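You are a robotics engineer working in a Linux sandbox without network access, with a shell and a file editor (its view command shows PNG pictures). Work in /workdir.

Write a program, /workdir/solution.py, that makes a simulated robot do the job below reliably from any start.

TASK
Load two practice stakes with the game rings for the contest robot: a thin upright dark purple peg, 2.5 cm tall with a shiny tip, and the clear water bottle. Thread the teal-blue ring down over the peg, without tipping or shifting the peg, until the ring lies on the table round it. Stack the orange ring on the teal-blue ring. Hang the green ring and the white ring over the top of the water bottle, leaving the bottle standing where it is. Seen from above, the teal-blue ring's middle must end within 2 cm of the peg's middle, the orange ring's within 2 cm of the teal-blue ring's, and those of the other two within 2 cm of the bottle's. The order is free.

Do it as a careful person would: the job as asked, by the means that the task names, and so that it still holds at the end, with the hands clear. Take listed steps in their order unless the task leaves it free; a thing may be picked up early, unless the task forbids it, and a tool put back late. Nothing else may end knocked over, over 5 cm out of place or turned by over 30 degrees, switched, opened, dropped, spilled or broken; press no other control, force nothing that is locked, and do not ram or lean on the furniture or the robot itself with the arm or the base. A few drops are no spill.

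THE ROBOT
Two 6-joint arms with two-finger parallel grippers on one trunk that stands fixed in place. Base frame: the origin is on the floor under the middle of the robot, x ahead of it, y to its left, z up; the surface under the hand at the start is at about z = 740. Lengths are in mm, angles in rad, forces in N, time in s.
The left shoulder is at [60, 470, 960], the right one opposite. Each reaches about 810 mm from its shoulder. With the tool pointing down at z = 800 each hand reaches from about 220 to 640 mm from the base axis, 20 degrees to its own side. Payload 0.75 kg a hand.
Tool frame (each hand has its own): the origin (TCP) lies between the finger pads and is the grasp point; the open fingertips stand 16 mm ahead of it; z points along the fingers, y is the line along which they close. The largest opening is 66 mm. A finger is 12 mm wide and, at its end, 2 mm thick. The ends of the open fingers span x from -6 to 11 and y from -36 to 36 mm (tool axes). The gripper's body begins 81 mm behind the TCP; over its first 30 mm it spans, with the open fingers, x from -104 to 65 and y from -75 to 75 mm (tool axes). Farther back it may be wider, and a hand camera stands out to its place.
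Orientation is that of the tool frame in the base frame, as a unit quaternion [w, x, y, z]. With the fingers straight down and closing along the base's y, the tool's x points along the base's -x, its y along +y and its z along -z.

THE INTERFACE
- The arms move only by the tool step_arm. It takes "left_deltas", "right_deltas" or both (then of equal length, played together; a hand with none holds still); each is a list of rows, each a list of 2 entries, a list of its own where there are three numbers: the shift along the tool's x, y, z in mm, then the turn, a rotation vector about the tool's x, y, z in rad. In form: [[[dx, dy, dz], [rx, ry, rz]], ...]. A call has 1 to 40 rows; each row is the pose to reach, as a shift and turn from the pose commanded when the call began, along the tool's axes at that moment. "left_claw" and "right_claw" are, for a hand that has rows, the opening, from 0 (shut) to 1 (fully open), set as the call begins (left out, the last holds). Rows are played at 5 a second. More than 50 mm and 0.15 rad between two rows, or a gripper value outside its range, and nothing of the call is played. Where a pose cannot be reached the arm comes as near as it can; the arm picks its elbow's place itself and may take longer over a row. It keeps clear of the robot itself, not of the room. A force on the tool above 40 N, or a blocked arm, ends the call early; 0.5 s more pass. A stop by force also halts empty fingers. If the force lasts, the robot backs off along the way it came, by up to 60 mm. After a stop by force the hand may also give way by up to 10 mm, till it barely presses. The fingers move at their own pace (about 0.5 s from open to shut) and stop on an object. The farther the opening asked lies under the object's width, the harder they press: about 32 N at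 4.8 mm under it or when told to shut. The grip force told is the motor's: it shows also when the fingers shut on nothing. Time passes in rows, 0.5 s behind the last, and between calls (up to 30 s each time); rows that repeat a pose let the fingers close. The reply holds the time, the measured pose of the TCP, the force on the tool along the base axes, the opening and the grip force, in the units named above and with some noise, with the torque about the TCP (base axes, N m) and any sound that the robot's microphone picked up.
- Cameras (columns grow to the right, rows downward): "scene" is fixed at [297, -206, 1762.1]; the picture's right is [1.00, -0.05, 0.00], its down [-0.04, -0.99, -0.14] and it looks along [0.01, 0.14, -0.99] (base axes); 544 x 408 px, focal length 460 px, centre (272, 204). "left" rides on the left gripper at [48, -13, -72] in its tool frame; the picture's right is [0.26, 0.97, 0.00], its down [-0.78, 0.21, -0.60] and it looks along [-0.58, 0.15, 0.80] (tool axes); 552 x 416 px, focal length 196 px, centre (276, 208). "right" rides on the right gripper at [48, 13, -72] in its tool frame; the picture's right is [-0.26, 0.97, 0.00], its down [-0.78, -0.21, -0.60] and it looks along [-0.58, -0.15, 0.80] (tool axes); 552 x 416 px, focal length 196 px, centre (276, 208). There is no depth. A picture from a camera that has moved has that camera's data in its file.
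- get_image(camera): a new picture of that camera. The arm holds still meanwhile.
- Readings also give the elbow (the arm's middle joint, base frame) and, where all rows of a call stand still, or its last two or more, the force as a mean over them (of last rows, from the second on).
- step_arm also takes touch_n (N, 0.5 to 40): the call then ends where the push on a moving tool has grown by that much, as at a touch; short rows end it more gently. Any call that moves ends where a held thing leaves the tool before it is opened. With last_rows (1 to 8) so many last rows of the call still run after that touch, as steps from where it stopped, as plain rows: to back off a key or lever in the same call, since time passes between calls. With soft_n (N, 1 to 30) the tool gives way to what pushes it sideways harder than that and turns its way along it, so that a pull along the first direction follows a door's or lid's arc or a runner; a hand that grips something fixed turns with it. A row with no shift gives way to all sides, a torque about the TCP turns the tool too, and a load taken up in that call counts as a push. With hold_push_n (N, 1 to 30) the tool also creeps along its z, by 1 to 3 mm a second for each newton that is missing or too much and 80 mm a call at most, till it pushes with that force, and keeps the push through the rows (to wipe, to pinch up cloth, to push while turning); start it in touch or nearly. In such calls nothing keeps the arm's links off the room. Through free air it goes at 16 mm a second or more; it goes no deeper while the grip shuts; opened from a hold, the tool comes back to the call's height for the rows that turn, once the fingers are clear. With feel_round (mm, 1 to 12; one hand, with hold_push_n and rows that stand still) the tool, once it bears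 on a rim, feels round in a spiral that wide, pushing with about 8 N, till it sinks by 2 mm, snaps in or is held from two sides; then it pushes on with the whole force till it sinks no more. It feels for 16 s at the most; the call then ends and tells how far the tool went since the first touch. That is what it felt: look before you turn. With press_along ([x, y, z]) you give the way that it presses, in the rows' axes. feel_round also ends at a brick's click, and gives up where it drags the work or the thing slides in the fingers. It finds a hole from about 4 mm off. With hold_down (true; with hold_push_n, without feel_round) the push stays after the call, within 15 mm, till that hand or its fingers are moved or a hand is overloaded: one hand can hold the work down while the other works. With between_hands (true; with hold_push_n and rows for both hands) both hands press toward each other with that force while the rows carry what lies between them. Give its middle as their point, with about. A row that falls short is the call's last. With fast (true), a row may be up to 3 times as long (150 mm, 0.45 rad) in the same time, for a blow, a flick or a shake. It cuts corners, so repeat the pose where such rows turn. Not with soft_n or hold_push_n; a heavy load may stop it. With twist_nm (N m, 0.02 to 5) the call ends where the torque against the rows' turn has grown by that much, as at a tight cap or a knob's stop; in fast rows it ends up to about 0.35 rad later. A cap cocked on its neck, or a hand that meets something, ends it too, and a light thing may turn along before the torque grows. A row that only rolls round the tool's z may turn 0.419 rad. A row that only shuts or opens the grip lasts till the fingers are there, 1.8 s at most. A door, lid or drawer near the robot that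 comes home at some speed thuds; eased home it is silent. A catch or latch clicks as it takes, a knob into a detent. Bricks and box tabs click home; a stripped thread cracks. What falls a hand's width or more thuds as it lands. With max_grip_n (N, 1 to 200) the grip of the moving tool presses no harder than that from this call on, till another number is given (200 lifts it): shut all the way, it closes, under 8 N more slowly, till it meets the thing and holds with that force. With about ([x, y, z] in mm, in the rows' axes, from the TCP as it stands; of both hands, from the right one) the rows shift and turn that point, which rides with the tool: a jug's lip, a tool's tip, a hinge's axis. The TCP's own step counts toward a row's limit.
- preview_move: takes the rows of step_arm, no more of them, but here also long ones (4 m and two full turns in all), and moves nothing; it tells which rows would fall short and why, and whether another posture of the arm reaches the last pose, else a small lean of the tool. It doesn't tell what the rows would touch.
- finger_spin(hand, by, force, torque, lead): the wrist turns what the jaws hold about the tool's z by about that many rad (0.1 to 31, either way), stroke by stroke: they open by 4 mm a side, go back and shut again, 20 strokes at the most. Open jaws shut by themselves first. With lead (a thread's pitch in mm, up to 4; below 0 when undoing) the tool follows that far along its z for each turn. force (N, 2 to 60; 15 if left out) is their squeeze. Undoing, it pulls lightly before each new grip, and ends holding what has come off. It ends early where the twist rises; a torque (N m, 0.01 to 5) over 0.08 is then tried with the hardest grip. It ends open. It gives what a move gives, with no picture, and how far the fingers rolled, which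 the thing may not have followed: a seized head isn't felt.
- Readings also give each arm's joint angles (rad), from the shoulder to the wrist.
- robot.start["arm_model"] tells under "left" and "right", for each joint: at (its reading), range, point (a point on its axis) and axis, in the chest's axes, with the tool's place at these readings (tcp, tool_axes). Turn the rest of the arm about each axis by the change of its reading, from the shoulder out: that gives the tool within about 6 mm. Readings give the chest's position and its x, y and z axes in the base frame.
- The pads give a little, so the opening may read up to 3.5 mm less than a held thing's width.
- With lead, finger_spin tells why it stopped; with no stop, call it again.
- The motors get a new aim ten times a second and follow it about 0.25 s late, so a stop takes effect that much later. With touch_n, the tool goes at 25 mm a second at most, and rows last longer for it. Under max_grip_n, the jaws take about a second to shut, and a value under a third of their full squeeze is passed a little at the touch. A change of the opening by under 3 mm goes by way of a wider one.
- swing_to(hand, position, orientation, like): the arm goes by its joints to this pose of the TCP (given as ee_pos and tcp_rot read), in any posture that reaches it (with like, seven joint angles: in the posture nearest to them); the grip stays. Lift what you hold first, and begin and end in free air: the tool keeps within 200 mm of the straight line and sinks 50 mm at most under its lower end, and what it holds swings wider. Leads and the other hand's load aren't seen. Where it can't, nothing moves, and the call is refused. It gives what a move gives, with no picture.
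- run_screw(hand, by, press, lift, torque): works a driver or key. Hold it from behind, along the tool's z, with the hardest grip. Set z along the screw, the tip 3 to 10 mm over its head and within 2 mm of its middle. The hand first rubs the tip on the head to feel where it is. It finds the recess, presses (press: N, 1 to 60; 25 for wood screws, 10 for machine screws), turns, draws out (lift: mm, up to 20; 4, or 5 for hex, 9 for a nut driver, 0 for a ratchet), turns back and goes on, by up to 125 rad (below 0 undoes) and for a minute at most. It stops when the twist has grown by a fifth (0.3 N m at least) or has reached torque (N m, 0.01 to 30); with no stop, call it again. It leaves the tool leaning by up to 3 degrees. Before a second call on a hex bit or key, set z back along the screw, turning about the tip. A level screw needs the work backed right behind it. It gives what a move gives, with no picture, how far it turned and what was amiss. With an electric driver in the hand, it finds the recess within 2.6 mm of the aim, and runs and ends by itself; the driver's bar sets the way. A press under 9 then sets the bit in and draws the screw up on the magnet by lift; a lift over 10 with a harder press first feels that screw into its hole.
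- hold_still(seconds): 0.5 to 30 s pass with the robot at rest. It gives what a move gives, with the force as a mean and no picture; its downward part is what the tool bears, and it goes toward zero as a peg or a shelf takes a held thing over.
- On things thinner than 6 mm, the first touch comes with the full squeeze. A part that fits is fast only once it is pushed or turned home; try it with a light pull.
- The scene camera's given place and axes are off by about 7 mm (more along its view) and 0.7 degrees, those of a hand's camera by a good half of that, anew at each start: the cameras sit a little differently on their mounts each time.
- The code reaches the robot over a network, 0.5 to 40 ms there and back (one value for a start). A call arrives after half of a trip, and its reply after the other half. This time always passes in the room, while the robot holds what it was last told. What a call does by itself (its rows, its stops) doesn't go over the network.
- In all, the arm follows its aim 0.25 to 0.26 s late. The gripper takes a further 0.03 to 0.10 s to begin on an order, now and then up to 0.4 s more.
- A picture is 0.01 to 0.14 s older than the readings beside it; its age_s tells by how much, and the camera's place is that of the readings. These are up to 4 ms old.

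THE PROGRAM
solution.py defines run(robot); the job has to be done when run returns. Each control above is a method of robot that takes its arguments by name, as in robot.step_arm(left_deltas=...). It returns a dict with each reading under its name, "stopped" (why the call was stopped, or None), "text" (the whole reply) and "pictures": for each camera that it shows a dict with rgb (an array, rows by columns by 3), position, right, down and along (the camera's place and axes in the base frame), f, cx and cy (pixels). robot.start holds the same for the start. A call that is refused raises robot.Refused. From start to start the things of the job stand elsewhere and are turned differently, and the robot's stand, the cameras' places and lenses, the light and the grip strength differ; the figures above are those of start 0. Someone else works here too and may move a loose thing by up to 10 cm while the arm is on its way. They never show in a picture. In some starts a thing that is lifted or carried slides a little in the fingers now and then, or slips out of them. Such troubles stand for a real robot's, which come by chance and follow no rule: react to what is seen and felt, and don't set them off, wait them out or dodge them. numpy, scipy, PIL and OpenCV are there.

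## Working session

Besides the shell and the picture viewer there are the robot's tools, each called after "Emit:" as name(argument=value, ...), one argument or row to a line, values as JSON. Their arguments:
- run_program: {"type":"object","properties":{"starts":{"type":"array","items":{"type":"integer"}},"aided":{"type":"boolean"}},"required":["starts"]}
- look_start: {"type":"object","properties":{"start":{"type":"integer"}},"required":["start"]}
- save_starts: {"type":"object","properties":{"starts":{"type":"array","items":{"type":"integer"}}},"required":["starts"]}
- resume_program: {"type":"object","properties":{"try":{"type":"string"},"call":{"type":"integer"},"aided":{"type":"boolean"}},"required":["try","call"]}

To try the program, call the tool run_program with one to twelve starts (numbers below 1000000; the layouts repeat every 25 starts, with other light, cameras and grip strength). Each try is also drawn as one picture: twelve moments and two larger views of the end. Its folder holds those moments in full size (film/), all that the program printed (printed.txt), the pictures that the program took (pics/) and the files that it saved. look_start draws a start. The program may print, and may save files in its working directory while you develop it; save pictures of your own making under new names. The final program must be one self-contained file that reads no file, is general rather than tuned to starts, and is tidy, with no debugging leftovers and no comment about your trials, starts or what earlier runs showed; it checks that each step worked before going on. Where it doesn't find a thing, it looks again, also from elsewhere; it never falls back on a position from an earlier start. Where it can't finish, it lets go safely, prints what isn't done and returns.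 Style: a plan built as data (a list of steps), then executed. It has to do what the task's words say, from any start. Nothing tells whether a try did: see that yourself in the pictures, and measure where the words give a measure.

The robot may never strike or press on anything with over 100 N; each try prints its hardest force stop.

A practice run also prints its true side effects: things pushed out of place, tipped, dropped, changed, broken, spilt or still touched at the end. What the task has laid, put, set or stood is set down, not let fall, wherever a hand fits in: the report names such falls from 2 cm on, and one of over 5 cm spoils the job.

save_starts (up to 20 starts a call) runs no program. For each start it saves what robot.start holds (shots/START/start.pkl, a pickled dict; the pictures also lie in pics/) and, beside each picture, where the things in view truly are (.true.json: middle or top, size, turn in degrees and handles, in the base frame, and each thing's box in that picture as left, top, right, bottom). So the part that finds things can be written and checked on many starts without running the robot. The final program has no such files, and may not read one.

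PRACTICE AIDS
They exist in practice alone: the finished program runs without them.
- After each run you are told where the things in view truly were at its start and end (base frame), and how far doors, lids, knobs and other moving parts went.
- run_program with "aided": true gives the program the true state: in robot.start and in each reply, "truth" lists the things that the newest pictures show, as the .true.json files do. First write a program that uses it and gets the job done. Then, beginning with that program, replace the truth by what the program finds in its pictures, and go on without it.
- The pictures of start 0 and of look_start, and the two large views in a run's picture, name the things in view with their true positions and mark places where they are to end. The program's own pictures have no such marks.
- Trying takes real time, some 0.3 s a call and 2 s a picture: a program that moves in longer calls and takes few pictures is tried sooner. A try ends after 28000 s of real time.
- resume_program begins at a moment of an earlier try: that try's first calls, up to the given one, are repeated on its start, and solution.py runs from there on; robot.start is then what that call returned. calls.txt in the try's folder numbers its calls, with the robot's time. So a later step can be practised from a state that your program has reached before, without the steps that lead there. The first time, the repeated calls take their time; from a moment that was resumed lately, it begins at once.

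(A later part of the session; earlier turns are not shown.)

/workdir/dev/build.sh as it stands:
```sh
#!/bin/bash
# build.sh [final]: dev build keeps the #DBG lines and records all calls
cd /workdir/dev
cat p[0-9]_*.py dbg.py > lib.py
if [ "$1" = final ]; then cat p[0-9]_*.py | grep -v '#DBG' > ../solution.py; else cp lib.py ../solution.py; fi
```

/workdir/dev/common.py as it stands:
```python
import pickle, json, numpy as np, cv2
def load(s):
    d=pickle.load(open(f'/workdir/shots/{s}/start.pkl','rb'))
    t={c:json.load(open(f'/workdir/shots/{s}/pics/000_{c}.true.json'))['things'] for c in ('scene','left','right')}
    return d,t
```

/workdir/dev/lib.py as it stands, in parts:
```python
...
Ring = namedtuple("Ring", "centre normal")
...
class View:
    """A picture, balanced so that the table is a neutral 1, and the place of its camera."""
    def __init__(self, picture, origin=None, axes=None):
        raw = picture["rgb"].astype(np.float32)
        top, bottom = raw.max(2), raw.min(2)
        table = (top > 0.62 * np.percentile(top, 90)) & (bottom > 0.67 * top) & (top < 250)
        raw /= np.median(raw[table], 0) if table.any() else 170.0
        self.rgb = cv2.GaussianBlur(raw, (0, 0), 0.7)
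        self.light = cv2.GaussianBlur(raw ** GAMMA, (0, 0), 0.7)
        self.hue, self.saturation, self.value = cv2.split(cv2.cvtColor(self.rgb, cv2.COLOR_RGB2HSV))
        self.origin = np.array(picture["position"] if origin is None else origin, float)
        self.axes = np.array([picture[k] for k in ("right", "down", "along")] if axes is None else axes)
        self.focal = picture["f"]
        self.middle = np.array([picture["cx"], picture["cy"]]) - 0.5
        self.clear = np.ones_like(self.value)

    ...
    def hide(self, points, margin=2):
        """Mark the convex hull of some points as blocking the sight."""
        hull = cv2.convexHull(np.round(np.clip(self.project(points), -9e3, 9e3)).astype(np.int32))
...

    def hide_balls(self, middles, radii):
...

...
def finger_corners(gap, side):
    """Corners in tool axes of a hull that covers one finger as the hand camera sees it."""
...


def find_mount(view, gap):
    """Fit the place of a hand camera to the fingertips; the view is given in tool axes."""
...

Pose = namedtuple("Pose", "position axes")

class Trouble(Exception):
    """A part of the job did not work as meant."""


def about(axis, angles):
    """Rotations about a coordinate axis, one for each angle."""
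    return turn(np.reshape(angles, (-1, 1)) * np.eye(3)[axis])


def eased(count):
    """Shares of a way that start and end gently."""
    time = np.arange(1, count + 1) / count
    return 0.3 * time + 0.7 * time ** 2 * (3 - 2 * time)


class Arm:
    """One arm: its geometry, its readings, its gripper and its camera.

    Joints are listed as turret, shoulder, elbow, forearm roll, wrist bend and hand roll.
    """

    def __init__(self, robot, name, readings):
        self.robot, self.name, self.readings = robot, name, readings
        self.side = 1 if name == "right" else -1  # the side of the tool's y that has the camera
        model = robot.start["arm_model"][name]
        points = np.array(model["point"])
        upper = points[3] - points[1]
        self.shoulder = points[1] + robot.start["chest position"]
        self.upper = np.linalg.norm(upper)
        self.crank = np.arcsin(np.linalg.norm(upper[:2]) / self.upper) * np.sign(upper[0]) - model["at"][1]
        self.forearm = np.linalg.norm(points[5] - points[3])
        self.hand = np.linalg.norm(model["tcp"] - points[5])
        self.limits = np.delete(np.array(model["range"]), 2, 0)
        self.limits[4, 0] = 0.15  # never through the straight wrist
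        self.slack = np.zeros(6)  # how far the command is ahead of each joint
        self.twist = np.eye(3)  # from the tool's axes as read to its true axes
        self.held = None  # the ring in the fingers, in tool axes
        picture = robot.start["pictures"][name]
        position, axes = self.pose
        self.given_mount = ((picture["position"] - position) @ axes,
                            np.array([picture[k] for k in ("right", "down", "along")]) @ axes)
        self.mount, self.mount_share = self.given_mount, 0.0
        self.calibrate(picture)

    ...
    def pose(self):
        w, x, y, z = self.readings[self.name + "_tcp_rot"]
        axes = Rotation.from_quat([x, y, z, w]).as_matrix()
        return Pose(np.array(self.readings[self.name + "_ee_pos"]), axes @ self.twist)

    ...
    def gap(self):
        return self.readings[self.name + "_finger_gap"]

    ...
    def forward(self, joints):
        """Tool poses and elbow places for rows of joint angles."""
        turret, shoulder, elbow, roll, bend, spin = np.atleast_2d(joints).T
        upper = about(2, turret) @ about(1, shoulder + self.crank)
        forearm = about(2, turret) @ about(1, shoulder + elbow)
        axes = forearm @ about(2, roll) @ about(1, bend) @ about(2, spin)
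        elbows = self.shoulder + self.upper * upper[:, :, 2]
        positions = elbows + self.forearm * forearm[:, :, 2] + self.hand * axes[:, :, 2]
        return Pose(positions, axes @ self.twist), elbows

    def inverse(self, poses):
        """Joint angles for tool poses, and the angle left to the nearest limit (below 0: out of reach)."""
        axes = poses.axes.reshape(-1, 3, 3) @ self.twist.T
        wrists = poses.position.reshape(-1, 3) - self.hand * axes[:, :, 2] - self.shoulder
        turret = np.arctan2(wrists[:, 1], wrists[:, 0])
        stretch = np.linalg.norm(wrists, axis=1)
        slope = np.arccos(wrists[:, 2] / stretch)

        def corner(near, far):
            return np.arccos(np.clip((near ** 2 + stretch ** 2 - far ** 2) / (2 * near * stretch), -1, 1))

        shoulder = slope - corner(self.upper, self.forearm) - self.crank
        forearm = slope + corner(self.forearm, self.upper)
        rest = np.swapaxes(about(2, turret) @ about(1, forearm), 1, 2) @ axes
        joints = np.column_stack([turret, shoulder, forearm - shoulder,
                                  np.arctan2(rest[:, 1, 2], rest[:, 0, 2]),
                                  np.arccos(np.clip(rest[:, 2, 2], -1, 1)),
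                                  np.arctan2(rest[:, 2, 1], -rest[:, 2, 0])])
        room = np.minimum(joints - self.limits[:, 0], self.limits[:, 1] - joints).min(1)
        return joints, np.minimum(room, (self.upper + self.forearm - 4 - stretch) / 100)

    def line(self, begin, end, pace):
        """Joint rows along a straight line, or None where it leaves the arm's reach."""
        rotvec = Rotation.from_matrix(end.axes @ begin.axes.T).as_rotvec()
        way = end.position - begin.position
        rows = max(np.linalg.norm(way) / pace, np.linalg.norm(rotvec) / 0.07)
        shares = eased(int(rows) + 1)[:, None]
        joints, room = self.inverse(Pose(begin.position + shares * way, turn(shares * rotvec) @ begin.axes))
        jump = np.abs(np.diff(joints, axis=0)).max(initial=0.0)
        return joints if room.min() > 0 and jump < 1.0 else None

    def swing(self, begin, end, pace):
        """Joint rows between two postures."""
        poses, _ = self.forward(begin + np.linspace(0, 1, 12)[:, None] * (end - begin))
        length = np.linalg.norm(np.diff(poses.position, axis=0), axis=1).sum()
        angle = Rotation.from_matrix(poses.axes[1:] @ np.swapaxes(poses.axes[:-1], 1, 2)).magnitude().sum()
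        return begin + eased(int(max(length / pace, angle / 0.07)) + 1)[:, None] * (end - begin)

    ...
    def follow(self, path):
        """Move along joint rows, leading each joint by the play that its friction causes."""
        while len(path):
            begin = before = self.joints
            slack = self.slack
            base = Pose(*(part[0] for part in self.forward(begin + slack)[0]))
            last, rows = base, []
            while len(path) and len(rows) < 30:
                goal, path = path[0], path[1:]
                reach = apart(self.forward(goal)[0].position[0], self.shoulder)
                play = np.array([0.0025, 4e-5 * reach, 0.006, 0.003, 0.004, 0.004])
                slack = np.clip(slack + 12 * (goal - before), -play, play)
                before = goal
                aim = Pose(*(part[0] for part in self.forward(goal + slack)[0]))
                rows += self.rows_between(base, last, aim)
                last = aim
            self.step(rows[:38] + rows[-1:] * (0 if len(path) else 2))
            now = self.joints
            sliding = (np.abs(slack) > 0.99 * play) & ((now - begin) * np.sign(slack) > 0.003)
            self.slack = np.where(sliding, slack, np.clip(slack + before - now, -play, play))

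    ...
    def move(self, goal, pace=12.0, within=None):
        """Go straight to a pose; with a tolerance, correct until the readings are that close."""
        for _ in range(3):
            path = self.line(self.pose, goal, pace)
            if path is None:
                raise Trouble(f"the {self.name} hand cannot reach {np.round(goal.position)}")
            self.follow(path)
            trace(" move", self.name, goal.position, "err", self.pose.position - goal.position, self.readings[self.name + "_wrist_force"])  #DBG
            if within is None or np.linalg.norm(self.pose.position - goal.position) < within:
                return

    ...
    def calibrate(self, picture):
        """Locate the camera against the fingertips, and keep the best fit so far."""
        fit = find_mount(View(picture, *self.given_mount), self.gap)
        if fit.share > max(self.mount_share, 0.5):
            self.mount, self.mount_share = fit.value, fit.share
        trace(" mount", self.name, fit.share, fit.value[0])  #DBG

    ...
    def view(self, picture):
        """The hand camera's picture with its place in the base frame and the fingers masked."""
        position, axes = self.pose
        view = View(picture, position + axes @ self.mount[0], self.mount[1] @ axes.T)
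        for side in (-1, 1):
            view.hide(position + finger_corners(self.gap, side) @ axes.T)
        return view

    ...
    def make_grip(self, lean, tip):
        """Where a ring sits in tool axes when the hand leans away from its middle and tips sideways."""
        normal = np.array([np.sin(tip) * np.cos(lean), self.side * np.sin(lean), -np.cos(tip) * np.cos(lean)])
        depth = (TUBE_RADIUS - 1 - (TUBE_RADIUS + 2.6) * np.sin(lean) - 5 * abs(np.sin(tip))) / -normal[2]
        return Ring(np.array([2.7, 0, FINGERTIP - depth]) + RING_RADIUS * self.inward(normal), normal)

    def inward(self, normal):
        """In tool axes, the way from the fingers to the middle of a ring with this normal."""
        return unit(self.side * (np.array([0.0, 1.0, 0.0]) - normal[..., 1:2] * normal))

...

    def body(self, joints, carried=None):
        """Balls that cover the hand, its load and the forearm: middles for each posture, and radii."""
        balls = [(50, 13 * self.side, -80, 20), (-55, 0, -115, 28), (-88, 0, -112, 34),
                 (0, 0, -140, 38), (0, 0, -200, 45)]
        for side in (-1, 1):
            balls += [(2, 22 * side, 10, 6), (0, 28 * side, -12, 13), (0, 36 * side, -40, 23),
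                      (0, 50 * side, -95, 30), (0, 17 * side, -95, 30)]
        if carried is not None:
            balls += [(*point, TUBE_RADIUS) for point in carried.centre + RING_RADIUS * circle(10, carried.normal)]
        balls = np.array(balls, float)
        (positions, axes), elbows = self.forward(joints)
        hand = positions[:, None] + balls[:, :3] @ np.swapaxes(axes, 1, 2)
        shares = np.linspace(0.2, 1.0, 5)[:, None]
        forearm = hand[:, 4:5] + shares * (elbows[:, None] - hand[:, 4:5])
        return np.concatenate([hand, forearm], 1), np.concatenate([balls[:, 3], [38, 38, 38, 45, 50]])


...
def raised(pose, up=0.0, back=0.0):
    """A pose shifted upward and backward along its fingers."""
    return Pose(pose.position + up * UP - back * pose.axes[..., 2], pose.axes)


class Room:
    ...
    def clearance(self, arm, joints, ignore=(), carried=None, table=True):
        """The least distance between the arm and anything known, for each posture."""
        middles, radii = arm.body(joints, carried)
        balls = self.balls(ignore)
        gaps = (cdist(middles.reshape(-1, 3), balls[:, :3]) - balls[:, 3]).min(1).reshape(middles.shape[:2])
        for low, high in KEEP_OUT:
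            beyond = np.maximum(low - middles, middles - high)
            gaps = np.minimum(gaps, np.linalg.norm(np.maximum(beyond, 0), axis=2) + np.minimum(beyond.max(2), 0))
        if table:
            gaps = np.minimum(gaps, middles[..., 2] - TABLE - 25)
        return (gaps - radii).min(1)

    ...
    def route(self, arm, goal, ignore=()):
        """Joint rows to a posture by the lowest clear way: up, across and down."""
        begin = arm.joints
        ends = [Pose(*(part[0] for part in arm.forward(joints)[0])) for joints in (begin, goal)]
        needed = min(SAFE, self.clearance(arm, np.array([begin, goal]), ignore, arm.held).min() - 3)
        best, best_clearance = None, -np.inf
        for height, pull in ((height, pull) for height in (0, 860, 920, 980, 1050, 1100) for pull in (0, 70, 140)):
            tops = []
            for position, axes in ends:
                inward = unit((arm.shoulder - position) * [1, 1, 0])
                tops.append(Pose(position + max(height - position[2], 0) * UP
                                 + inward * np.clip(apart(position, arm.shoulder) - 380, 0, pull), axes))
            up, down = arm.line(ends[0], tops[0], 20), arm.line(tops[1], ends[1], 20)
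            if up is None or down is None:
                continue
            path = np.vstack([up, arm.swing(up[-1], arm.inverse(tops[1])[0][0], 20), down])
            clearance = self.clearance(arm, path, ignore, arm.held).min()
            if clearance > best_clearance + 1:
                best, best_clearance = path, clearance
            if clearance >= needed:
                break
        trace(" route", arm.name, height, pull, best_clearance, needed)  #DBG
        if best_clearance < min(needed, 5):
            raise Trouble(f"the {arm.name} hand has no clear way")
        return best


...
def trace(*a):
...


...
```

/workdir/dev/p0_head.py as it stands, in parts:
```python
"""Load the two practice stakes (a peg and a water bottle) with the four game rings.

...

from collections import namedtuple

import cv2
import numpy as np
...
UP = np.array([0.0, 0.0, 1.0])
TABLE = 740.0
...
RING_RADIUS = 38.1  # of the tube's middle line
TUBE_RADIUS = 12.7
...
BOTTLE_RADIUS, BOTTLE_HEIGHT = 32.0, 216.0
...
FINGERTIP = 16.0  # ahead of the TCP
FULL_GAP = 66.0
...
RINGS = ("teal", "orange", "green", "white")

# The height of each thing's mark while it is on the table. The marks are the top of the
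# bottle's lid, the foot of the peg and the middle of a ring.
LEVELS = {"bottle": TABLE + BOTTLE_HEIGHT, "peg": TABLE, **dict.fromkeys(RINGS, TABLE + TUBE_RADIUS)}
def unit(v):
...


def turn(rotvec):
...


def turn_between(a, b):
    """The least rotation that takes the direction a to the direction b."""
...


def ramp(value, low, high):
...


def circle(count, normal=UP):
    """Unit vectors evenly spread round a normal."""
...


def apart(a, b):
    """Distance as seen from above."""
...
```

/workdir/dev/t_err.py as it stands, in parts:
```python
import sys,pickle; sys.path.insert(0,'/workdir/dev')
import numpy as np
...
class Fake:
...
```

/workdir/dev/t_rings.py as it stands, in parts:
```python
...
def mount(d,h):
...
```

```bash
cd /workdir/dev; cat > p2_arm.py <<'EOF'


# ------------------------------------------------------------------------------ moving

Pose = namedtuple("Pose", "position axes")


class Trouble(Exception):
    """A part of the job did not work as meant."""


class NoWay(Trouble):
    """A hand cannot get to a pose; nothing has moved."""


def about(axis, angles):
    """Rotations about a coordinate axis, one for each angle."""
    return turn(np.reshape(angles, (-1, 1)) * np.eye(3)[axis])


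def eased(count):
    """Shares of a way that start and end gently."""
    time = np.arange(1, count + 1) / count
    return 0.3 * time + 0.7 * time ** 2 * (3 - 2 * time)


def raised(pose, up=0.0, back=0.0):
    """A pose shifted upward and backward along its fingers."""
    return Pose(pose.position + up * UP - back * pose.axes[..., 2], pose.axes)


def picture_axes(picture):
    return np.array([picture[key] for key in ("right", "down", "along")])


class SceneCamera:
    """The fixed camera. Its errors are a shift and a turn."""

    ERROR_SPREAD = np.array([8.0, 8.0, 10.0, 0.012, 0.012, 0.012])
    ERROR_DRIFT = np.zeros(6)
    name = "scene"

    def __init__(self, robot, arms):
        self.robot, self.arms, self.given = robot, arms, robot.start["pictures"]["scene"]
        self.errors = np.zeros(6)

    def camera(self, errors):
        return self.given["position"] + errors[:3], picture_axes(self.given) @ turn(errors[3:])

    def view(self, picture):
        """The picture with its place in the base frame and the arms masked."""
        view = View(picture, *self.camera(self.errors))
        for arm in self.arms:
            middles, radii = arm.body(arm.joints, arm.held)
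            view.hide_balls(middles[0], radii)
        return view


class Arm:
    """One arm: its geometry, its readings, its gripper and its camera.

    Joints are listed as turret, shoulder, elbow, forearm roll, wrist bend and hand roll.
    Its errors are the angles by which the joints truly stand beyond their readings.
    """

    ERROR_SPREAD = np.array([0.035, 0.012, 0.012, 0.08, 0.025, 0.04])
    ERROR_DRIFT = np.array([0.0015, 0.001, 0.001, 0.002, 0.002, 0.002])

    def __init__(self, robot, name, readings):
        self.robot, self.name, self.readings = robot, name, readings
        self.side = 1 if name == "right" else -1  # the side of the tool's y that has the camera
        model = robot.start["arm_model"][name]
        points = np.array(model["point"])
        upper = points[3] - points[1]
        self.shoulder = points[1] + robot.start["chest position"]
        self.upper = np.linalg.norm(upper)
        self.crank = np.arcsin(np.linalg.norm(upper[:2]) / self.upper) * np.sign(upper[0]) - model["at"][1]
        self.forearm = np.linalg.norm(points[5] - points[3])
        self.hand = np.linalg.norm(model["tcp"] - points[5])
        self.limits = np.delete(np.array(model["range"]), 2, 0)
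        self.limits[4, 0] = 0.15  # never through the straight wrist
        self.errors = np.zeros(6)
        self.slack = np.zeros(6)  # how far the command is ahead of each joint
        self.held = None  # the ring in the fingers, in tool axes
        picture = robot.start["pictures"][name]
        position, axes = self.pose
        self.given_mount = (picture["position"] - position) @ axes, picture_axes(picture) @ axes
        self.mount, self.mount_share = self.given_mount, 0.0
        self.find_camera(picture)

    @property
    def read_joints(self):
        w, x, y, z = self.readings[self.name + "_tcp_rot"]
        axes = Rotation.from_quat([x, y, z, w]).as_matrix()
        return self.inverse(Pose(np.array(self.readings[self.name + "_ee_pos"]), axes))[0][0]

    @property
    def joints(self):
        return self.read_joints + self.errors

    @property
    def pose(self):
        return self.pose_at(self.joints)

    @property
    def gap(self):
        return self.readings[self.name + "_finger_gap"]

    def forward(self, joints):
        """Tool poses and elbow places for rows of joint angles."""
        turret, shoulder, elbow, roll, bend, spin = np.atleast_2d(joints).T
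        upper = about(2, turret) @ about(1, shoulder + self.crank)
        forearm = about(2, turret) @ about(1, shoulder + elbow)
        axes = forearm @ about(2, roll) @ about(1, bend) @ about(2, spin)
        elbows = self.shoulder + self.upper * upper[:, :, 2]
        positions = elbows + self.forearm * forearm[:, :, 2] + self.hand * axes[:, :, 2]
        return Pose(positions, axes), elbows

    def pose_at(self, joints):
        (positions, axes), _ = self.forward(joints)
        return Pose(positions[0], axes[0])

    def inverse(self, poses):
        """Joint angles for tool poses, and the angle left to the nearest limit (below 0: out of reach)."""
        axes = poses.axes.reshape(-1, 3, 3)
        wrists = poses.position.reshape(-1, 3) - self.hand * axes[:, :, 2] - self.shoulder
        turret = np.arctan2(wrists[:, 1], wrists[:, 0])
        stretch = np.linalg.norm(wrists, axis=1)
        slope = np.arccos(wrists[:, 2] / stretch)

        def corner(near, far):
            return np.arccos(np.clip((near ** 2 + stretch ** 2 - far ** 2) / (2 * near * stretch), -1, 1))

        shoulder = slope - corner(self.upper, self.forearm) - self.crank
        forearm = slope + corner(self.forearm, self.upper)
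        rest = np.swapaxes(about(2, turret) @ about(1, forearm), 1, 2) @ axes
        joints = np.column_stack([turret, shoulder, forearm - shoulder,
                                  np.arctan2(rest[:, 1, 2], rest[:, 0, 2]),
                                  np.arccos(np.clip(rest[:, 2, 2], -1, 1)),
                                  np.arctan2(rest[:, 2, 1], -rest[:, 2, 0])])
        read = joints - self.errors
        room = np.minimum(read - self.limits[:, 0], self.limits[:, 1] - read).min(1)
        return joints, np.minimum(room, (self.upper + self.forearm - 4 - stretch) / 100)

    def line(self, begin, end, pace):
        """Joint rows along a straight line, or None where it leaves the arm's reach."""
        rotvec = Rotation.from_matrix(end.axes @ begin.axes.T).as_rotvec()
        way = end.position - begin.position
        rows = max(np.linalg.norm(way) / pace, np.linalg.norm(rotvec) / 0.07)
        shares = eased(int(rows) + 1)[:, None]
        joints, room = self.inverse(Pose(begin.position + shares * way, turn(shares * rotvec) @ begin.axes))
        jump = np.abs(np.diff(np.vstack([self.inverse(begin)[0], joints]), axis=0)).max()
        return joints if room.min() > -0.02 and jump < 1.0 else None

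    def swing(self, begin, end, pace):
        """Joint rows between two postures."""
        poses, _ = self.forward(begin + np.linspace(0, 1, 12)[:, None] * (end - begin))
        length = np.linalg.norm(np.diff(poses.position, axis=0), axis=1).sum()
        angle = Rotation.from_matrix(poses.axes[1:] @ np.swapaxes(poses.axes[:-1], 1, 2)).magnitude().sum()
        return begin + eased(int(max(length / pace, angle / 0.1)) + 1)[:, None] * (end - begin)

    def step(self, rows, **options):
        try:
            reply = self.robot.step_arm(**{self.name + "_deltas": rows}, **options)
        except self.robot.Refused as refusal:
            raise Trouble(f"the {self.name} hand's move was refused: {refusal}")
        self.readings.update(reply)
        if reply["stopped"]:
            self.slack[:] = 0
            raise Trouble(f"the {self.name} hand was stopped: {reply['stopped']}")

    def follow(self, path):
        """Move along joint rows, leading each joint by the play that its friction causes."""
        path = path - self.errors
        while len(path):
            begin = before = self.read_joints
            slack = self.slack
            last = base = self.pose_at(begin + slack)
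            rows = []
            while len(path) and len(rows) < 30:
                goal, path = path[0], path[1:]
                reach = apart(self.pose_at(goal).position, self.shoulder)
                play = np.array([0.0025, 4e-5 * reach, 0.006, 0.003, 0.004, 0.004])
                slack = np.clip(slack + 12 * (goal - before), -play, play)
                aim = self.pose_at(goal + slack)
                rows += self.rows_between(base, last, aim)
                before, last = goal, aim
            self.step(rows[:38] + rows[-1:] * (0 if len(path) else 2))
            now = self.read_joints
            sliding = (np.abs(slack) > 0.99 * play) & ((now - begin) * np.sign(slack) > 0.003)
            self.slack = np.where(sliding, slack, np.clip(slack + before - now, -play, play))

    @staticmethod
    def rows_between(base, begin, end):
        """Rows from one aim to the next, as shifts and turns from a base pose."""
        way = end.position - begin.position
        rotvec = Rotation.from_matrix(end.axes @ begin.axes.T).as_rotvec()
        count = int(max(np.linalg.norm(way) / 45, np.linalg.norm(rotvec) / 0.14)) + 1
        rows = []
        for share in np.arange(1, count + 1) / count:
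            shift = (begin.position + share * way - base.position) @ base.axes
            turned = Rotation.from_matrix(base.axes.T @ turn(share * rotvec) @ begin.axes).as_rotvec()
            rows.append([shift.tolist(), turned.tolist()])
        return rows

    def move(self, goal, pace=8.0, within=np.inf):
        """Go straight to a pose, and correct until the tool is within a distance of it."""
        for _ in range(3):
            path = self.line(self.pose, goal, pace)
            if path is None:
                raise NoWay(f"the {self.name} hand cannot reach {np.round(goal.position)}")
            self.follow(path)
            miss = np.linalg.norm(self.pose.position - goal.position)
            trace(" move", self.name, goal.position, "err", self.pose.position - goal.position, self.readings[self.name + "_wrist_force"])  #DBG
            if miss < within:
                return
        if miss > 3 * within:
            raise Trouble(f"the {self.name} hand stays {miss:.0f} mm off its aim")

    def set_gap(self, gap):
        self.step([[[0.0] * 3, [0.0] * 3]] * 4, **{self.name + "_claw": gap / FULL_GAP})

    def find_camera(self, picture):
        """Locate the camera against the fingertips, and keep the best fit so far."""
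        fit = find_mount(View(picture, *self.given_mount), self.gap)
        if fit.share > max(self.mount_share, 0.5):
            self.mount, self.mount_share = fit.value, fit.share
        trace(" mount", self.name, fit.share, fit.value[0])  #DBG

    def camera(self, errors):
        position, axes = self.pose_at(self.read_joints + errors)
        return position + axes @ self.mount[0], self.mount[1] @ axes.T

    def view(self, picture):
        """The hand camera's picture with its place in the base frame and the fingers masked."""
        view = View(picture, *self.camera(self.errors))
        position, axes = self.pose
        for side in (-1, 1):
            view.hide(position + finger_corners(self.gap, side) @ axes.T)
        return view

    def in_tool(self, ring):
        position, axes = self.pose
        return Ring((ring.centre - position) @ axes, ring.normal @ axes)

    def in_base(self, ring):
        position, axes = self.pose
        return Ring(position + axes @ ring.centre, axes @ ring.normal)

    def make_grip(self, lean, tip):
        """Where a ring sits in tool axes when the hand leans away from its middle and tips sideways."""
        normal = np.array([np.sin(tip) * np.cos(lean), self.side * np.sin(lean), -np.cos(tip) * np.cos(lean)])
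        depth = (TUBE_RADIUS - 1 - (TUBE_RADIUS + 2.6) * np.sin(lean) - 5 * abs(np.sin(tip))) / -normal[2]
        return Ring(np.array([2.7, 0, FINGERTIP - depth]) + RING_RADIUS * self.inward(normal), normal)

    def inward(self, normal):
        """In tool axes, the way from the fingers to the middle of a ring with this normal."""
        return unit(self.side * (np.array([0.0, 1.0, 0.0]) - normal[1] * normal))

    def pose_for(self, grip, centre, heading, normal=UP):
        """The pose that has a gripped ring at a place, its middle lying toward the heading."""
        inward = self.inward(grip.normal)
        level = np.array([inward, np.cross(grip.normal, inward), grip.normal])
        axes = turn_between(UP, normal) @ about(2, heading) @ level
        axes = axes if np.ndim(heading) else axes[0]
        return Pose(centre - axes @ grip.centre, axes)

    def body(self, joints, carried=None):
        """Balls that cover the hand, its load and the forearm: middles for each posture, and radii."""
        balls = [(50, 13 * self.side, -80, 20), (-55, 0, -115, 28), (-88, 0, -112, 34),
                 (0, 0, -140, 38), (0, 0, -200, 45)]
        for side in (-1, 1):
            balls += [(2, 22 * side, 10, 6), (0, 28 * side, -12, 13), (0, 36 * side, -40, 23),
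                      (0, 50 * side, -95, 30), (0, 17 * side, -95, 30)]
        if carried is not None:
            balls += [(*point, TUBE_RADIUS) for point in carried.centre + RING_RADIUS * circle(10, carried.normal)]
        balls = np.array(balls, float)
        (positions, axes), elbows = self.forward(joints)
        hand = positions[:, None] + balls[:, :3] @ np.swapaxes(axes, 1, 2)
        shares = np.linspace(0.2, 1.0, 5)[:, None]
        forearm = hand[:, 4:5] + shares * (elbows[:, None] - hand[:, 4:5])
        return np.concatenate([hand, forearm], 1), np.concatenate([balls[:, 3], [38, 38, 38, 45, 50]])
EOF
cat > p3_room.py <<'EOF'


# ------------------------------------------------------------------------------ keeping track

class Map:
    """A Kalman filter over the errors of all cameras and the places of all things."""

    SURPRISE = 30.0  # squared misfit, in standard deviations, at which a thing counts as moved

    def __init__(self, eyes):
        spreads = np.concatenate([eye.ERROR_SPREAD for eye in eyes] + [np.zeros(3 * len(LEVELS))])
        self.state, self.covariance = np.zeros(len(spreads)), np.diag(spreads ** 2)
        self.slots = {eye.name: 6 * k + np.arange(6) for k, eye in enumerate(eyes)}
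        self.slots.update({name: 6 * len(eyes) + 3 * k + np.arange(3) for k, name in enumerate(LEVELS)})
        self.known = set()
        self.normals = {}  # of the rings that do not lie flat on the table

    def __contains__(self, name):
        return name in self.known

    def __getitem__(self, name):
        if name not in self.known:
            raise Trouble(f"the {TITLES[name]} is lost")
        return self.state[self.slots[name]]

    def ring(self, name):
        return Ring(self[name], self.normals.get(name, UP))

    def forget(self, name):
        self.known.discard(name)

    def put(self, name, place, doubt, normal=None):
        """Start anew with a thing's place. With a normal it is a ring that is off the table."""
        slot = self.slots[name]
        self.normals.pop(name, None)
        if normal is not None:
            self.normals[name] = normal
        self.state[slot] = [*place[:2], LEVELS[name] if normal is None else place[2]]
        self.covariance[slot] = self.covariance[:, slot] = 0
        self.covariance[slot, slot] = np.square([doubt, doubt, 1.0 if normal is None else doubt])
        self.known.add(name)

    def drift(self, eye):
        """Allow for errors that change from one posture to the next."""
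        slot = self.slots[eye.name]
        self.covariance[slot, slot] += eye.ERROR_DRIFT ** 2

    def observe(self, eye, view, name, fit):
        """Take in a sighting; returns whether it could be made to agree with the rest."""
        point, normal = fit.value if name in RINGS else (fit.value, None)
        if name in self.known:
            self.covariance[self.slots[name][:2], self.slots[name][:2]] += 0.5
            if self.update(eye, view, name, fit):
                return True
        before = self.state.copy(), self.covariance.copy(), set(self.known), dict(self.normals)
        sure = name in RINGS and fit.share > 0.75 and np.linalg.norm(point - view.origin) < 280
        for lying in [None, normal] if sure else [None]:
            self.put(name, point, 100.0, lying)
            if self.update(eye, view, name, fit):
                trace(" anew", name, self[name], lying)  #DBG
                return True
        self.state, self.covariance, self.known, self.normals = before
        return False

    def update(self, eye, view, name, fit):
        point, normal = fit.value if name in RINGS else (fit.value, None)
        flat = normal is not None and name not in self.normals
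        distance, sight = np.linalg.norm(point - view.origin), unit(point - view.origin)
        depth_doubt = {"peg": 300.0, "bottle": 2.0 + (distance / 120) ** 3}.get(name, 1.0 + (distance / 190) ** 3)
        size = 5 if flat else 3
        noise = 4 * fit.covariance[:size, :size]
        noise[:3, :3] += (0.5 + distance / 350) ** 2 * np.eye(3) + depth_doubt ** 2 * np.outer(sight, sight)
        noise[3:, 3:] += (0.012 + (distance / 1400) ** 2) ** 2 * np.eye(size - 3)
        noise *= (1 + 4 * (1 - fit.share)) ** 2

        def misfit(x):
            origin, axes = eye.camera(x[:6])
            turned = view.axes.T @ axes
            miss = (x[6:] - origin) @ turned.T - (point - view.origin)
            return np.append(miss, -(normal @ turned)[:2]) if flat else miss

        slot = np.concatenate([self.slots[eye.name], self.slots[name]])
        x = prior = self.state[slot]
        for _ in range(3):
            miss = misfit(x)
            slope = np.column_stack([(misfit(x + nudge) - miss) / 1e-4 for nudge in 1e-4 * np.eye(9)])
            miss = miss + slope @ (prior - x)
            link = self.covariance[:, slot] @ slope.T
            weight = np.linalg.inv(slope @ link[slot] + noise)
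            change = -link @ weight @ miss
            x = prior + change[slot]
        trace(f"  {eye.name[0]} {name} d{distance:.0f} s{fit.share:.2f} n{fit.count} chi{miss @ weight @ miss:.0f}", x[6:], off_true(name, x[6:]))  #DBG
        if miss @ weight @ miss > self.SURPRISE:
            return False
        self.state = self.state + change
        self.covariance = self.covariance - link @ weight @ link.T
        if name in self.normals and distance < 280:
            self.normals[name] = normal
        return True

    def errors(self, eye):
        return self.state[self.slots[eye.name]]


# ------------------------------------------------------------------------------ planning

# Boxes that the arms keep out of: their own base plate, the desk lamp's shade, and the tall
# things along the back of the table.
KEEP_OUT = np.array([[[-300, -620, 785], [180, 620, 835]],
                     [[535, 395, 1030], [900, 900, 1500]],
                     [[680, -900, 740], [1200, 900, 1030]]], float)
HEADINGS = np.radians(np.arange(-180, 180, 10.0))
SAFE = 45.0  # clearance beyond which more brings no gain
UNFIT = 50.0  # cost from which a pose is not used


class Planner:
    """Chooses poses and ways that keep the arms clear of the things on the map."""

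    def __init__(self, things):
        self.things = things

    def balls(self, ignore):
        balls = [(0, 0, 0, 0)]
        for name in self.things.known - set(ignore):
            place = self.things[name]
            if name == "bottle":
                balls += [(*(place - UP * depth), BOTTLE_RADIUS + 3) for depth in range(75, 210, 25)]
                balls += [(*(place - UP * 12), 21), (*(place - UP * 42), 26)]
            elif name == "peg":
                balls.append((*(place + UP * 12), 18))
            else:
                balls += [(*point, TUBE_RADIUS) for point in place + RING_RADIUS * circle(10)]
        return np.array(balls, float)

    def clearance(self, arm, joints, ignore=(), carried=None, table=True):
        """The least distance between the arm and anything known, for each posture."""
        middles, radii = arm.body(joints, carried)
        balls = self.balls(ignore)
        gaps = (cdist(middles.reshape(-1, 3), balls[:, :3]) - balls[:, 3]).min(1).reshape(middles.shape[:2])
        for low, high in KEEP_OUT:
            beyond = np.maximum(low - middles, middles - high)
            gaps = np.minimum(gaps, np.linalg.norm(np.maximum(beyond, 0), axis=2) + np.minimum(beyond.max(2), 0))
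        if table:
            gaps = np.minimum(gaps, middles[..., 2] - TABLE - 25)
        return (gaps - radii).min(1)

    def costs(self, arm, stations, ignore, carried=None):
        """How unfit each heading is at the worst of some stations: out of reach, near a limit or a thing."""
        costs, spins = [], []
        for poses in stations:
            joints, room = arm.inverse(poses)
            clearance = self.clearance(arm, joints, ignore, carried, table=False)
            costs.append(12 * ramp(clearance, SAFE, 0) ** 2 + 4 * ramp(room, 0.3, 0) ** 2 + 0.4 * joints[:, 3] ** 2
                         + UNFIT * ((room < 0.03) | (clearance < 3)))
            spins.append(joints[:, 5])
        return np.max(costs, 0) + UNFIT * (np.ptp(spins, axis=0) > 1.5)

    def pick_costs(self, arm, grip, name):
        """Cost of taking a ring from each heading; a leaning one is best taken by its high side."""
        ring = self.things.ring(name)
        poses = arm.pose_for(grip, ring.centre, HEADINGS, ring.normal)
        stations = poses, raised(poses, back=40), raised(poses, up=70, back=40)
        return self.costs(arm, stations, [name]) + 0.3 * (poses.position[:, 2].max() - poses.position[:, 2])

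    def place_costs(self, arm, grip, seat, ignore):
        """Cost of bringing a ring down to a seat from each heading, looking first from aside."""
        poses = arm.pose_for(grip, seat.centre, HEADINGS)
        over = raised(poses, up=seat.top - seat.centre[2] + 35)
        aside = arm.looking_down(over, seat.centre)
        stations = poses, raised(poses, up=40, back=40), over, aside, raised(aside, up=30)
        return self.costs(arm, stations, ignore, grip)

    def route(self, arm, goal):
        """Joint rows to a posture by the lowest clear way: up, across and down."""
        ends = arm.pose, arm.pose_at(goal)
        needed = min(SAFE, self.clearance(arm, np.array([arm.joints, goal]), carried=arm.held).min() - 3)
        best, best_clearance = None, -np.inf
        for height, pull in product((0, 860, 920, 980, 1050, 1100), (0, 70, 140)):
            tops = []
            for position, axes in ends:
                inward = unit((arm.shoulder - position) * [1, 1, 0])
                tops.append(Pose(position + max(height - position[2], 0) * UP
                                 + inward * np.clip(apart(position, arm.shoulder) - 380, 0, pull), axes))
            up, down = arm.line(ends[0], tops[0], 20), arm.line(tops[1], ends[1], 20)
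            if up is None or down is None:
                continue
            path = np.vstack([up, arm.swing(up[-1], arm.inverse(tops[1])[0][0], 22), down])
            clearance = self.clearance(arm, path, carried=arm.held).min()
            if clearance > best_clearance + 1:
                best, best_clearance = path, clearance
            if clearance >= needed:
                break
        trace(" route", arm.name, height, pull, best_clearance, needed)  #DBG
        if best_clearance < min(needed, 5):
            raise NoWay(f"the {arm.name} hand has no clear way")
        return best
EOF
python - <<'EOF'
s=open('/workdir/dev/p0_head.py').read()
s=s.replace('from collections import namedtuple\n','from collections import namedtuple\nfrom itertools import product\n')
s=s.replace('''
# The height of each''','''TITLES = {"bottle": "water bottle", "peg": "peg", "teal": "teal-blue ring", "orange": "orange ring",
          "green": "green ring", "white": "white ring"}

# The height of each''')
open('/workdir/dev/p0_head.py','w').write(s)
s=open('/workdir/dev/p2_arm.py').read()
s=s.replace('''    def body(self''','''    def looking_down(self, pose, point):
        """A pose shifted sideways so that the camera is nearly straight over a point."""
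        return Pose(pose.position + (point - pose.position - pose.axes @ self.mount[0]) * [0.9, 0.9, 0], pose.axes)

    def body(self''')
open('/workdir/dev/p2_arm.py','w').write(s)
EOF
cat > t_plan.py <<'EOF'
import sys,time; sys.path.insert(0,'/workdir/dev')
from common import *
import lib; from lib import *
from t_err import Fake
lib.trace=lambda *a:None
Seat=namedtuple('Seat','centre top')
rng=np.random.default_rng(1); jit=float(sys.argv[1])
for s in range(25):
    d,t=load(s); rd=dict(d); arms=[Arm(Fake(d),n,rd) for n in('left','right')]; m=Map(arms); P=Planner(m)
    T={x['name']+str(i):x for c in t for i,x in enumerate(t[c])}
    for n,x in zip(RINGS,[x for x in t['scene'] if x['name']=='game ring']): m.put(n,np.array(x['centre']),1)
    for n,k in(('peg','ste'),('bottle','lid')):
        a=rng.uniform(0,6.3); m.put(n,np.array([x for x in T.values() if x['name'][:3]==k][0]['centre'])+jit*np.array([np.cos(a),np.sin(a),0]),1)
    line=f'{s:2}'
    for ring,stake,dz,ign in(('teal','peg',13,['peg']),('orange','peg',39,['peg','teal']),('green','bottle',-40,['bottle']),('white','bottle',-22,['bottle','green'])):
        seat=Seat(m[stake]+dz*UP,m[stake][2]+(25 if stake=='peg' else 0)); opts=[]
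        for a in arms:
            for lean in((.42,.55) if stake=='bottle' else(.3,.42)):
                for tip in(-.25,0,.25,.5):
                    g=a.make_grip(lean,tip); p=P.pick_costs(a,g,ring); q=P.place_costs(a,g,seat,ign+[ring])
                    opts.append((p.min()+q.min()+2*abs(tip)+3*abs(lean-.4),a.name[0],lean,tip,p.min(),q.min()))
        o=min(opts); line+=f' | {o[1]} {o[2]:.2f} {o[3]:5.2f} {o[4]:4.1f} {o[5]:4.1f}'
        m.put(ring,seat.centre,1,UP)
    print(line)
EOF
echo > p4_job.py; ./build.sh; python t_plan.py 0; python t_plan.py 100
```

```text
 0 | l 0.30  0.00  0.0  0.1 | l 0.42  0.00  0.0  0.2 | r 0.42  0.50  0.0  0.3 | r 0.42  0.50  0.2  0.3
 0 | l 0.30  0.00  0.0  5.8 | l 0.42  0.00  0.0  5.9 | r 0.42  0.00  0.0 54.0 | r 0.42  0.00  0.1 54.0Traceback (most recent call last):
  File "/workdir/dev/t_plan.py", line 13, in <module>
    a=rng.uniform(0,6.3); m.put(n,np.array([x for x in T.values() if x['name'][:3]==k][0]['centre'])+jit*np.array([np.cos(a),np.sin(a),0]),1)
                                           ~~~~~~~~~~~~~~~~~~~~~~~~~~~~~~~~~~~~~~~~~~~^^^
IndexError: list index out of range
Traceback (most recent call last):
  File "/workdir/dev/t_plan.py", line 13, in <module>
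    a=rng.uniform(0,6.3); m.put(n,np.array([x for x in T.values() if x['name'][:3]==k][0]['centre'])+jit*np.array([np.cos(a),np.sin(a),0]),1)
                                           ~~~~~~~~~~~~~~~~~~~~~~~~~~~~~~~~~~~~~~~~~~~^^^
IndexError: list index out of range
```

```bash
cd /workdir/dev; cat >> common.py <<'EOF'
def layout(s):
    out={}
    for k in (s%25,s%25+25):
        try: d,t=load(k)
        except FileNotFoundError: continue
        for c in t:
            rings=[x for x in t[c] if x['name']=='game ring']
            if len(rings)==4:
                for n,x in zip(('teal','orange','green','white'),rings): out.setdefault(n,np.array(x['centre']))
            for x in t[c]:
                if x['name'][:3]=='ste': out.setdefault('peg',np.r_[x['centre'][:2],740])
                if x['name'] in('lid','water bottle'): out.setdefault('bottle',np.r_[x['centre'][:2],956])
    return out
EOF
python - <<'EOF'
s=open('/workdir/dev/t_plan.py').read()
a=s.index("    T={x"); b=s.index("    line=")
s=s[:a]+'''    L=layout(s)
    if len(L)<6: print(s,'missing',set(LEVELS)-set(L)); continue
    for n,p in L.items():
        a=rng.uniform(0,6.3); m.put(n,p+(n in('peg','bottle'))*jit*np.array([np.cos(a),np.sin(a),0]),1)
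'''+s[b:]
s=s.replace("    print(line)","    print(line,m['bottle'][:2],m['peg'][:2])")
open('/workdir/dev/t_plan.py','w').write(s)
EOF
python t_plan.py 0; python t_plan.py 100
```

```text
 0 | l 0.30  0.00  0.0  0.1 | l 0.42  0.00  0.0  0.2 | r 0.42  0.50  0.0  0.3 | r 0.42  0.50  0.2  0.3 [506.  -6.] [343. 112.]
 1 | l 0.42  0.25  0.0  0.6 | r 0.42  0.00  0.0  0.0 | r 0.42  0.00  0.0  0.3 | r 0.42  0.00  0.1  0.1 [ 567. -284.] [517. -32.]
 2 | l 0.42  0.00  0.0  0.0 | l 0.42  0.00  0.0  0.0 | r 0.42  0.50  0.0  7.6 | r 0.42  0.50  0.3  7.6 [ 601. -182.] [488.  78.]
 3 | l 0.42  0.00  0.1  0.1 | l 0.42  0.00  0.0  0.1 | r 0.42  0.50  0.0 11.2 | r 0.42  0.50  0.1 11.2 [ 606. -189.] [529.  81.]
 4 | l 0.42  0.00  0.1  0.1 | l 0.42  0.00  0.0  0.1 | r 0.42  0.00  0.2  0.0 | r 0.42  0.00  0.0  0.0 [ 485. -301.] [525. 142.]
 5 | l 0.30  0.00  0.0  0.0 | l 0.42  0.00  0.0  0.0 | r 0.55  0.25  0.0  0.1 | r 0.42  0.50  0.3  0.0 [486.  -5.] [335. 146.]
 6 | l 0.42  0.00  0.1  0.0 | l 0.42  0.00  0.0  0.0 | r 0.42  0.00  0.0  0.0 | r 0.42  0.00  0.4  0.0 [ 460. -141.] [468.  57.]
 7 | l 0.42  0.00  0.0  0.1 | l 0.42  0.00  0.0  0.1 | r 0.42  0.00  0.0  0.0 | r 0.42  0.00  0.2  0.0 [ 507. -102.] [373.  68.]
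 8 | l 0.42  0.00  0.0  0.1 | l 0.42  0.00  0.0  0.0 | r 0.42  0.25  0.0  2.9 | r 0.42  0.25  0.1  2.9 [ 567. -103.] [511. 134.]
 9 | l 0.30  0.00  0.0  0.0 | l 0.30  0.00  0.0  0.0 | r 0.42  0.00  0.1  0.0 | l 0.55  0.25  0.6  0.0 [397. -64.] [551. 181.]
10 | l 0.42  0.00  0.1  0.1 | l 0.42  0.00  0.0  0.1 | r 0.42  0.00  0.0  0.0 | r 0.42  0.00  0.0  0.0 [ 497. -105.] [516.  99.]
11 | l 0.42  0.00  0.0  0.1 | l 0.42  0.00  0.0  0.1 | r 0.42  0.25  0.0  0.0 | r 0.42  0.25  0.1  0.0 [529. -75.] [459. 118.]
12 | l 0.42  0.00  0.0  0.0 | l 0.42  0.00  0.0  0.0 | r 0.42  0.00  0.1  0.0 | l 0.42  0.50  0.2  0.0 [ 332. -110.] [516.  32.]
13 | l 0.30  0.00  0.0  0.0 | l 0.42  0.00  0.0  0.1 | r 0.42  0.00  0.0  0.0 | r 0.42  0.00  1.6  0.0 [ 494. -198.] [466. 121.]
14 | l 0.42  0.00  0.1  0.1 | l 0.42  0.00  0.0  0.1 | r 0.42  0.00  0.1  0.0 | r 0.42  0.00  0.1  0.0 [ 531. -185.] [462. 111.]
15 | l 0.42  0.00  0.0  0.0 | l 0.42  0.00  0.0  0.0 | r 0.42  0.00  0.1  0.0 | r 0.42  0.00  4.9  0.0 [ 374. -162.] [488.   3.]
16 | l 0.42  0.00  0.0  0.0 | l 0.42  0.00  0.0  0.0 | r 0.42  0.00  0.0  0.0 | l 0.55  0.50  0.4  0.1 [ 314. -129.] [399.   3.]
17 | l 0.42  0.00  0.0  0.1 | l 0.42  0.00  0.0  0.0 | r 0.42  0.25  0.0  2.8 | r 0.42  0.25  0.1  2.8 [ 564. -100.] [464.  75.]
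18 | l 0.42  0.00  0.0  0.4 | l 0.42  0.00  0.0  0.1 | r 0.42  0.00  0.0  0.0 | r 0.42  0.00  2.8  0.0 [ 413. -109.] [525. 127.]
19 missing {'peg'}
20 | l 0.42  0.00  0.0  0.1 | l 0.42  0.00  0.0  0.1 | r 0.42  0.00  0.0  0.1 | r 0.42  0.00  0.0  0.1 [ 546. -268.] [434.  84.]
21 | l 0.42  0.00  0.1  0.1 | l 0.42  0.00  0.0  0.1 | r 0.42  0.50  0.2  0.0 | l 0.42  0.00  0.2  1.0 [469.  15.] [450. 194.]
22 | l 0.42  0.00  0.1  0.1 | l 0.42  0.00  0.0  0.0 | r 0.42  0.50  0.1  0.9 | r 0.42  0.50  0.3  0.9 [541. -45.] [501.  94.]
23 missing {'peg'}
24 | l 0.30  0.00  0.1  0.0 | l 0.42  0.00  0.0  0.1 | r 0.42  0.00  0.1  0.0 | r 0.42  0.00  0.0  0.0 [ 452. -236.] [442. 154.]
 0 | l 0.30  0.00  0.0 61.5 | l 0.42  0.00  0.0  2.7 | r 0.42  0.00  0.0 54.0 | l 0.42  0.00  0.6  0.0 [467.6  86.3] [254.1 157.7]
 1 | l 0.42  0.00  0.0 10.3 | l 0.42  0.00  0.0  5.9 | r 0.42  0.00  0.0  0.3 | r 0.42  0.00  0.3  0.2 [ 570.5 -383.9] [420.1 -56.6]
 2 | l 0.42  0.00  0.0  0.1 | l 0.42  0.00  0.0  0.1 | r 0.42  0.00  0.0 54.0 | l 0.42  0.00  0.0 54.0 [ 667.4 -107.2] [405.6 134.6]
 3 | l 0.42  0.00  0.1 54.0 | l 0.42  0.00  0.0 54.0 | r 0.42  0.00  0.0  0.0 | r 0.42  0.00  0.2  0.0 [ 506.4 -180.5] [628.5  70.6]
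 4 | l 0.42  0.00  0.1 54.0 | l 0.42  0.00  0.0 54.0 | r 0.42  0.00  0.0  0.1 | r 0.42  0.00  0.0  0.1 [ 538.  -216.2] [623.5 124.8]
 5 | l 0.42  0.00  0.0  0.2 | l 0.42  0.00  0.0  0.1 | r 0.42  0.00  0.0  0.0 | r 0.42  0.25  2.6  0.0 [410.8 -71. ] [422.6  97.7]
 6 | l 0.42  0.25  0.1  1.1 | l 0.42  0.25  0.0  0.8 | r 0.42  0.00  0.1  0.0 | r 0.42  0.00  0.2  0.0 [ 397.7 -219.3] [529.2 -22. ]
 7 | l 0.42  0.00  0.0 58.5 | l 0.42  0.00  0.0 55.8 | r 0.42  0.00  0.0  0.0 | r 0.42  0.25  1.0  0.0 [ 407.3 -109.7] [376.2 -31.9]
 8 | l 0.42  0.00  0.0 54.0 | l 0.42  0.00  0.0 54.0 | r 0.42  0.00  0.0 54.0 | r 0.42  0.00  0.1 54.0 [602.6  -9.5] [544.6  39.8]
 9 | l 0.42  0.00  0.0  0.6 | l 0.42  0.00  0.0  0.1 | r 0.42  0.00  0.0  0.0 | r 0.42  0.00  0.0  0.0 [ 469.4 -133. ] [452.4 197.8]
10 | l 0.42  0.00  0.8  0.1 | l 0.42  0.00  0.0  0.1 | r 0.42  0.00  0.0  0.1 | r 0.42  0.00  0.0  0.1 [ 549.4 -190.2] [495.6 196.9]
11 | l 0.42  0.00  0.0  0.2 | l 0.42  0.00  0.0  0.0 | r 0.42  0.00  0.0 54.0 | r 0.42  0.00  0.1 54.0 [587.3   6.2] [359.5 128.3]
12 | l 0.42  0.00  0.0 54.0 | l 0.42  0.00  0.0 54.0 | r 0.55  0.00  0.4  0.0 | r 0.42  0.00  0.2  0.0 [ 286.7 -199.2] [604.1 -15.3]
13 | l 0.42  0.25  5.6  0.1 | l 0.42  0.00  0.0  0.1 | r 0.42  0.00  0.0  0.0 | r 0.42  0.00  0.1  0.0 [ 506.9 -297.2] [489.5 218.2]
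14 | l 0.42  0.00  0.1  0.0 | l 0.42  0.00  0.0  0.0 | r 0.42  0.00  0.1  0.0 | r 0.42  0.00  2.2  0.0 [ 459.8 -114.8] [420.8 202.1]
15 | l 0.30  0.00  0.0  7.5 | l 0.30  0.00  0.0  4.2 | r 0.42  0.00  0.0  0.0 | l 0.42  0.25  1.0  0.0 [365.7 -62.3] [399.7  49.9]
16 | l 0.42  0.00  0.0 62.1 | l 0.42  0.25  0.0 10.6 | r 0.42  0.00  0.0  0.0 | r 0.55  0.25  9.7  0.0 [ 258.1 -211.9] [307.9  44.2]
17 | l 0.42  0.00  0.0  0.1 | l 0.42  0.00  0.0  0.1 | r 0.42  0.00  0.0  0.0 | r 0.42  0.25  0.7  0.0 [ 468. -128.] [496.8 169.5]
18 | l 0.42  0.25  0.1  1.6 | l 0.30  0.50  0.1  0.5 | r 0.42  0.00  0.0  0.0 | r 0.42  0.50  0.6  0.0 [407.7  -9.1] [534.5  27.5]
19 missing {'peg'}
20 | l 0.42  0.00  0.0  0.7 | l 0.42  0.00  0.0  0.0 | r 0.42  0.00  0.0  0.0 | r 0.42  0.00  0.0  0.0 [ 496.1 -354.6] [337.6 110.6]
21 | l 0.42  0.00  0.0  7.5 | l 0.42  0.00  0.0  0.0 | r 0.55  0.00  0.1  0.0 | l 0.42  0.00  2.2  0.0 [374.   46.1] [382.2 267.5]
22 | l 0.30 -0.25  0.1 12.7 | l 0.42  0.00  0.1  9.6 | r 0.42  0.00  0.0 54.0 | l 0.42  0.00  0.1  0.9 [501.9  47.1] [412.8  46.8]
23 missing {'peg'}
24 | l 0.42  0.00  0.1  0.1 | l 0.42  0.00  0.0  0.1 | r 0.55  0.50  2.2  0.1 | r 0.42  0.00  0.0  0.0 [ 370.6 -294.1] [529.7 105.9]
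```

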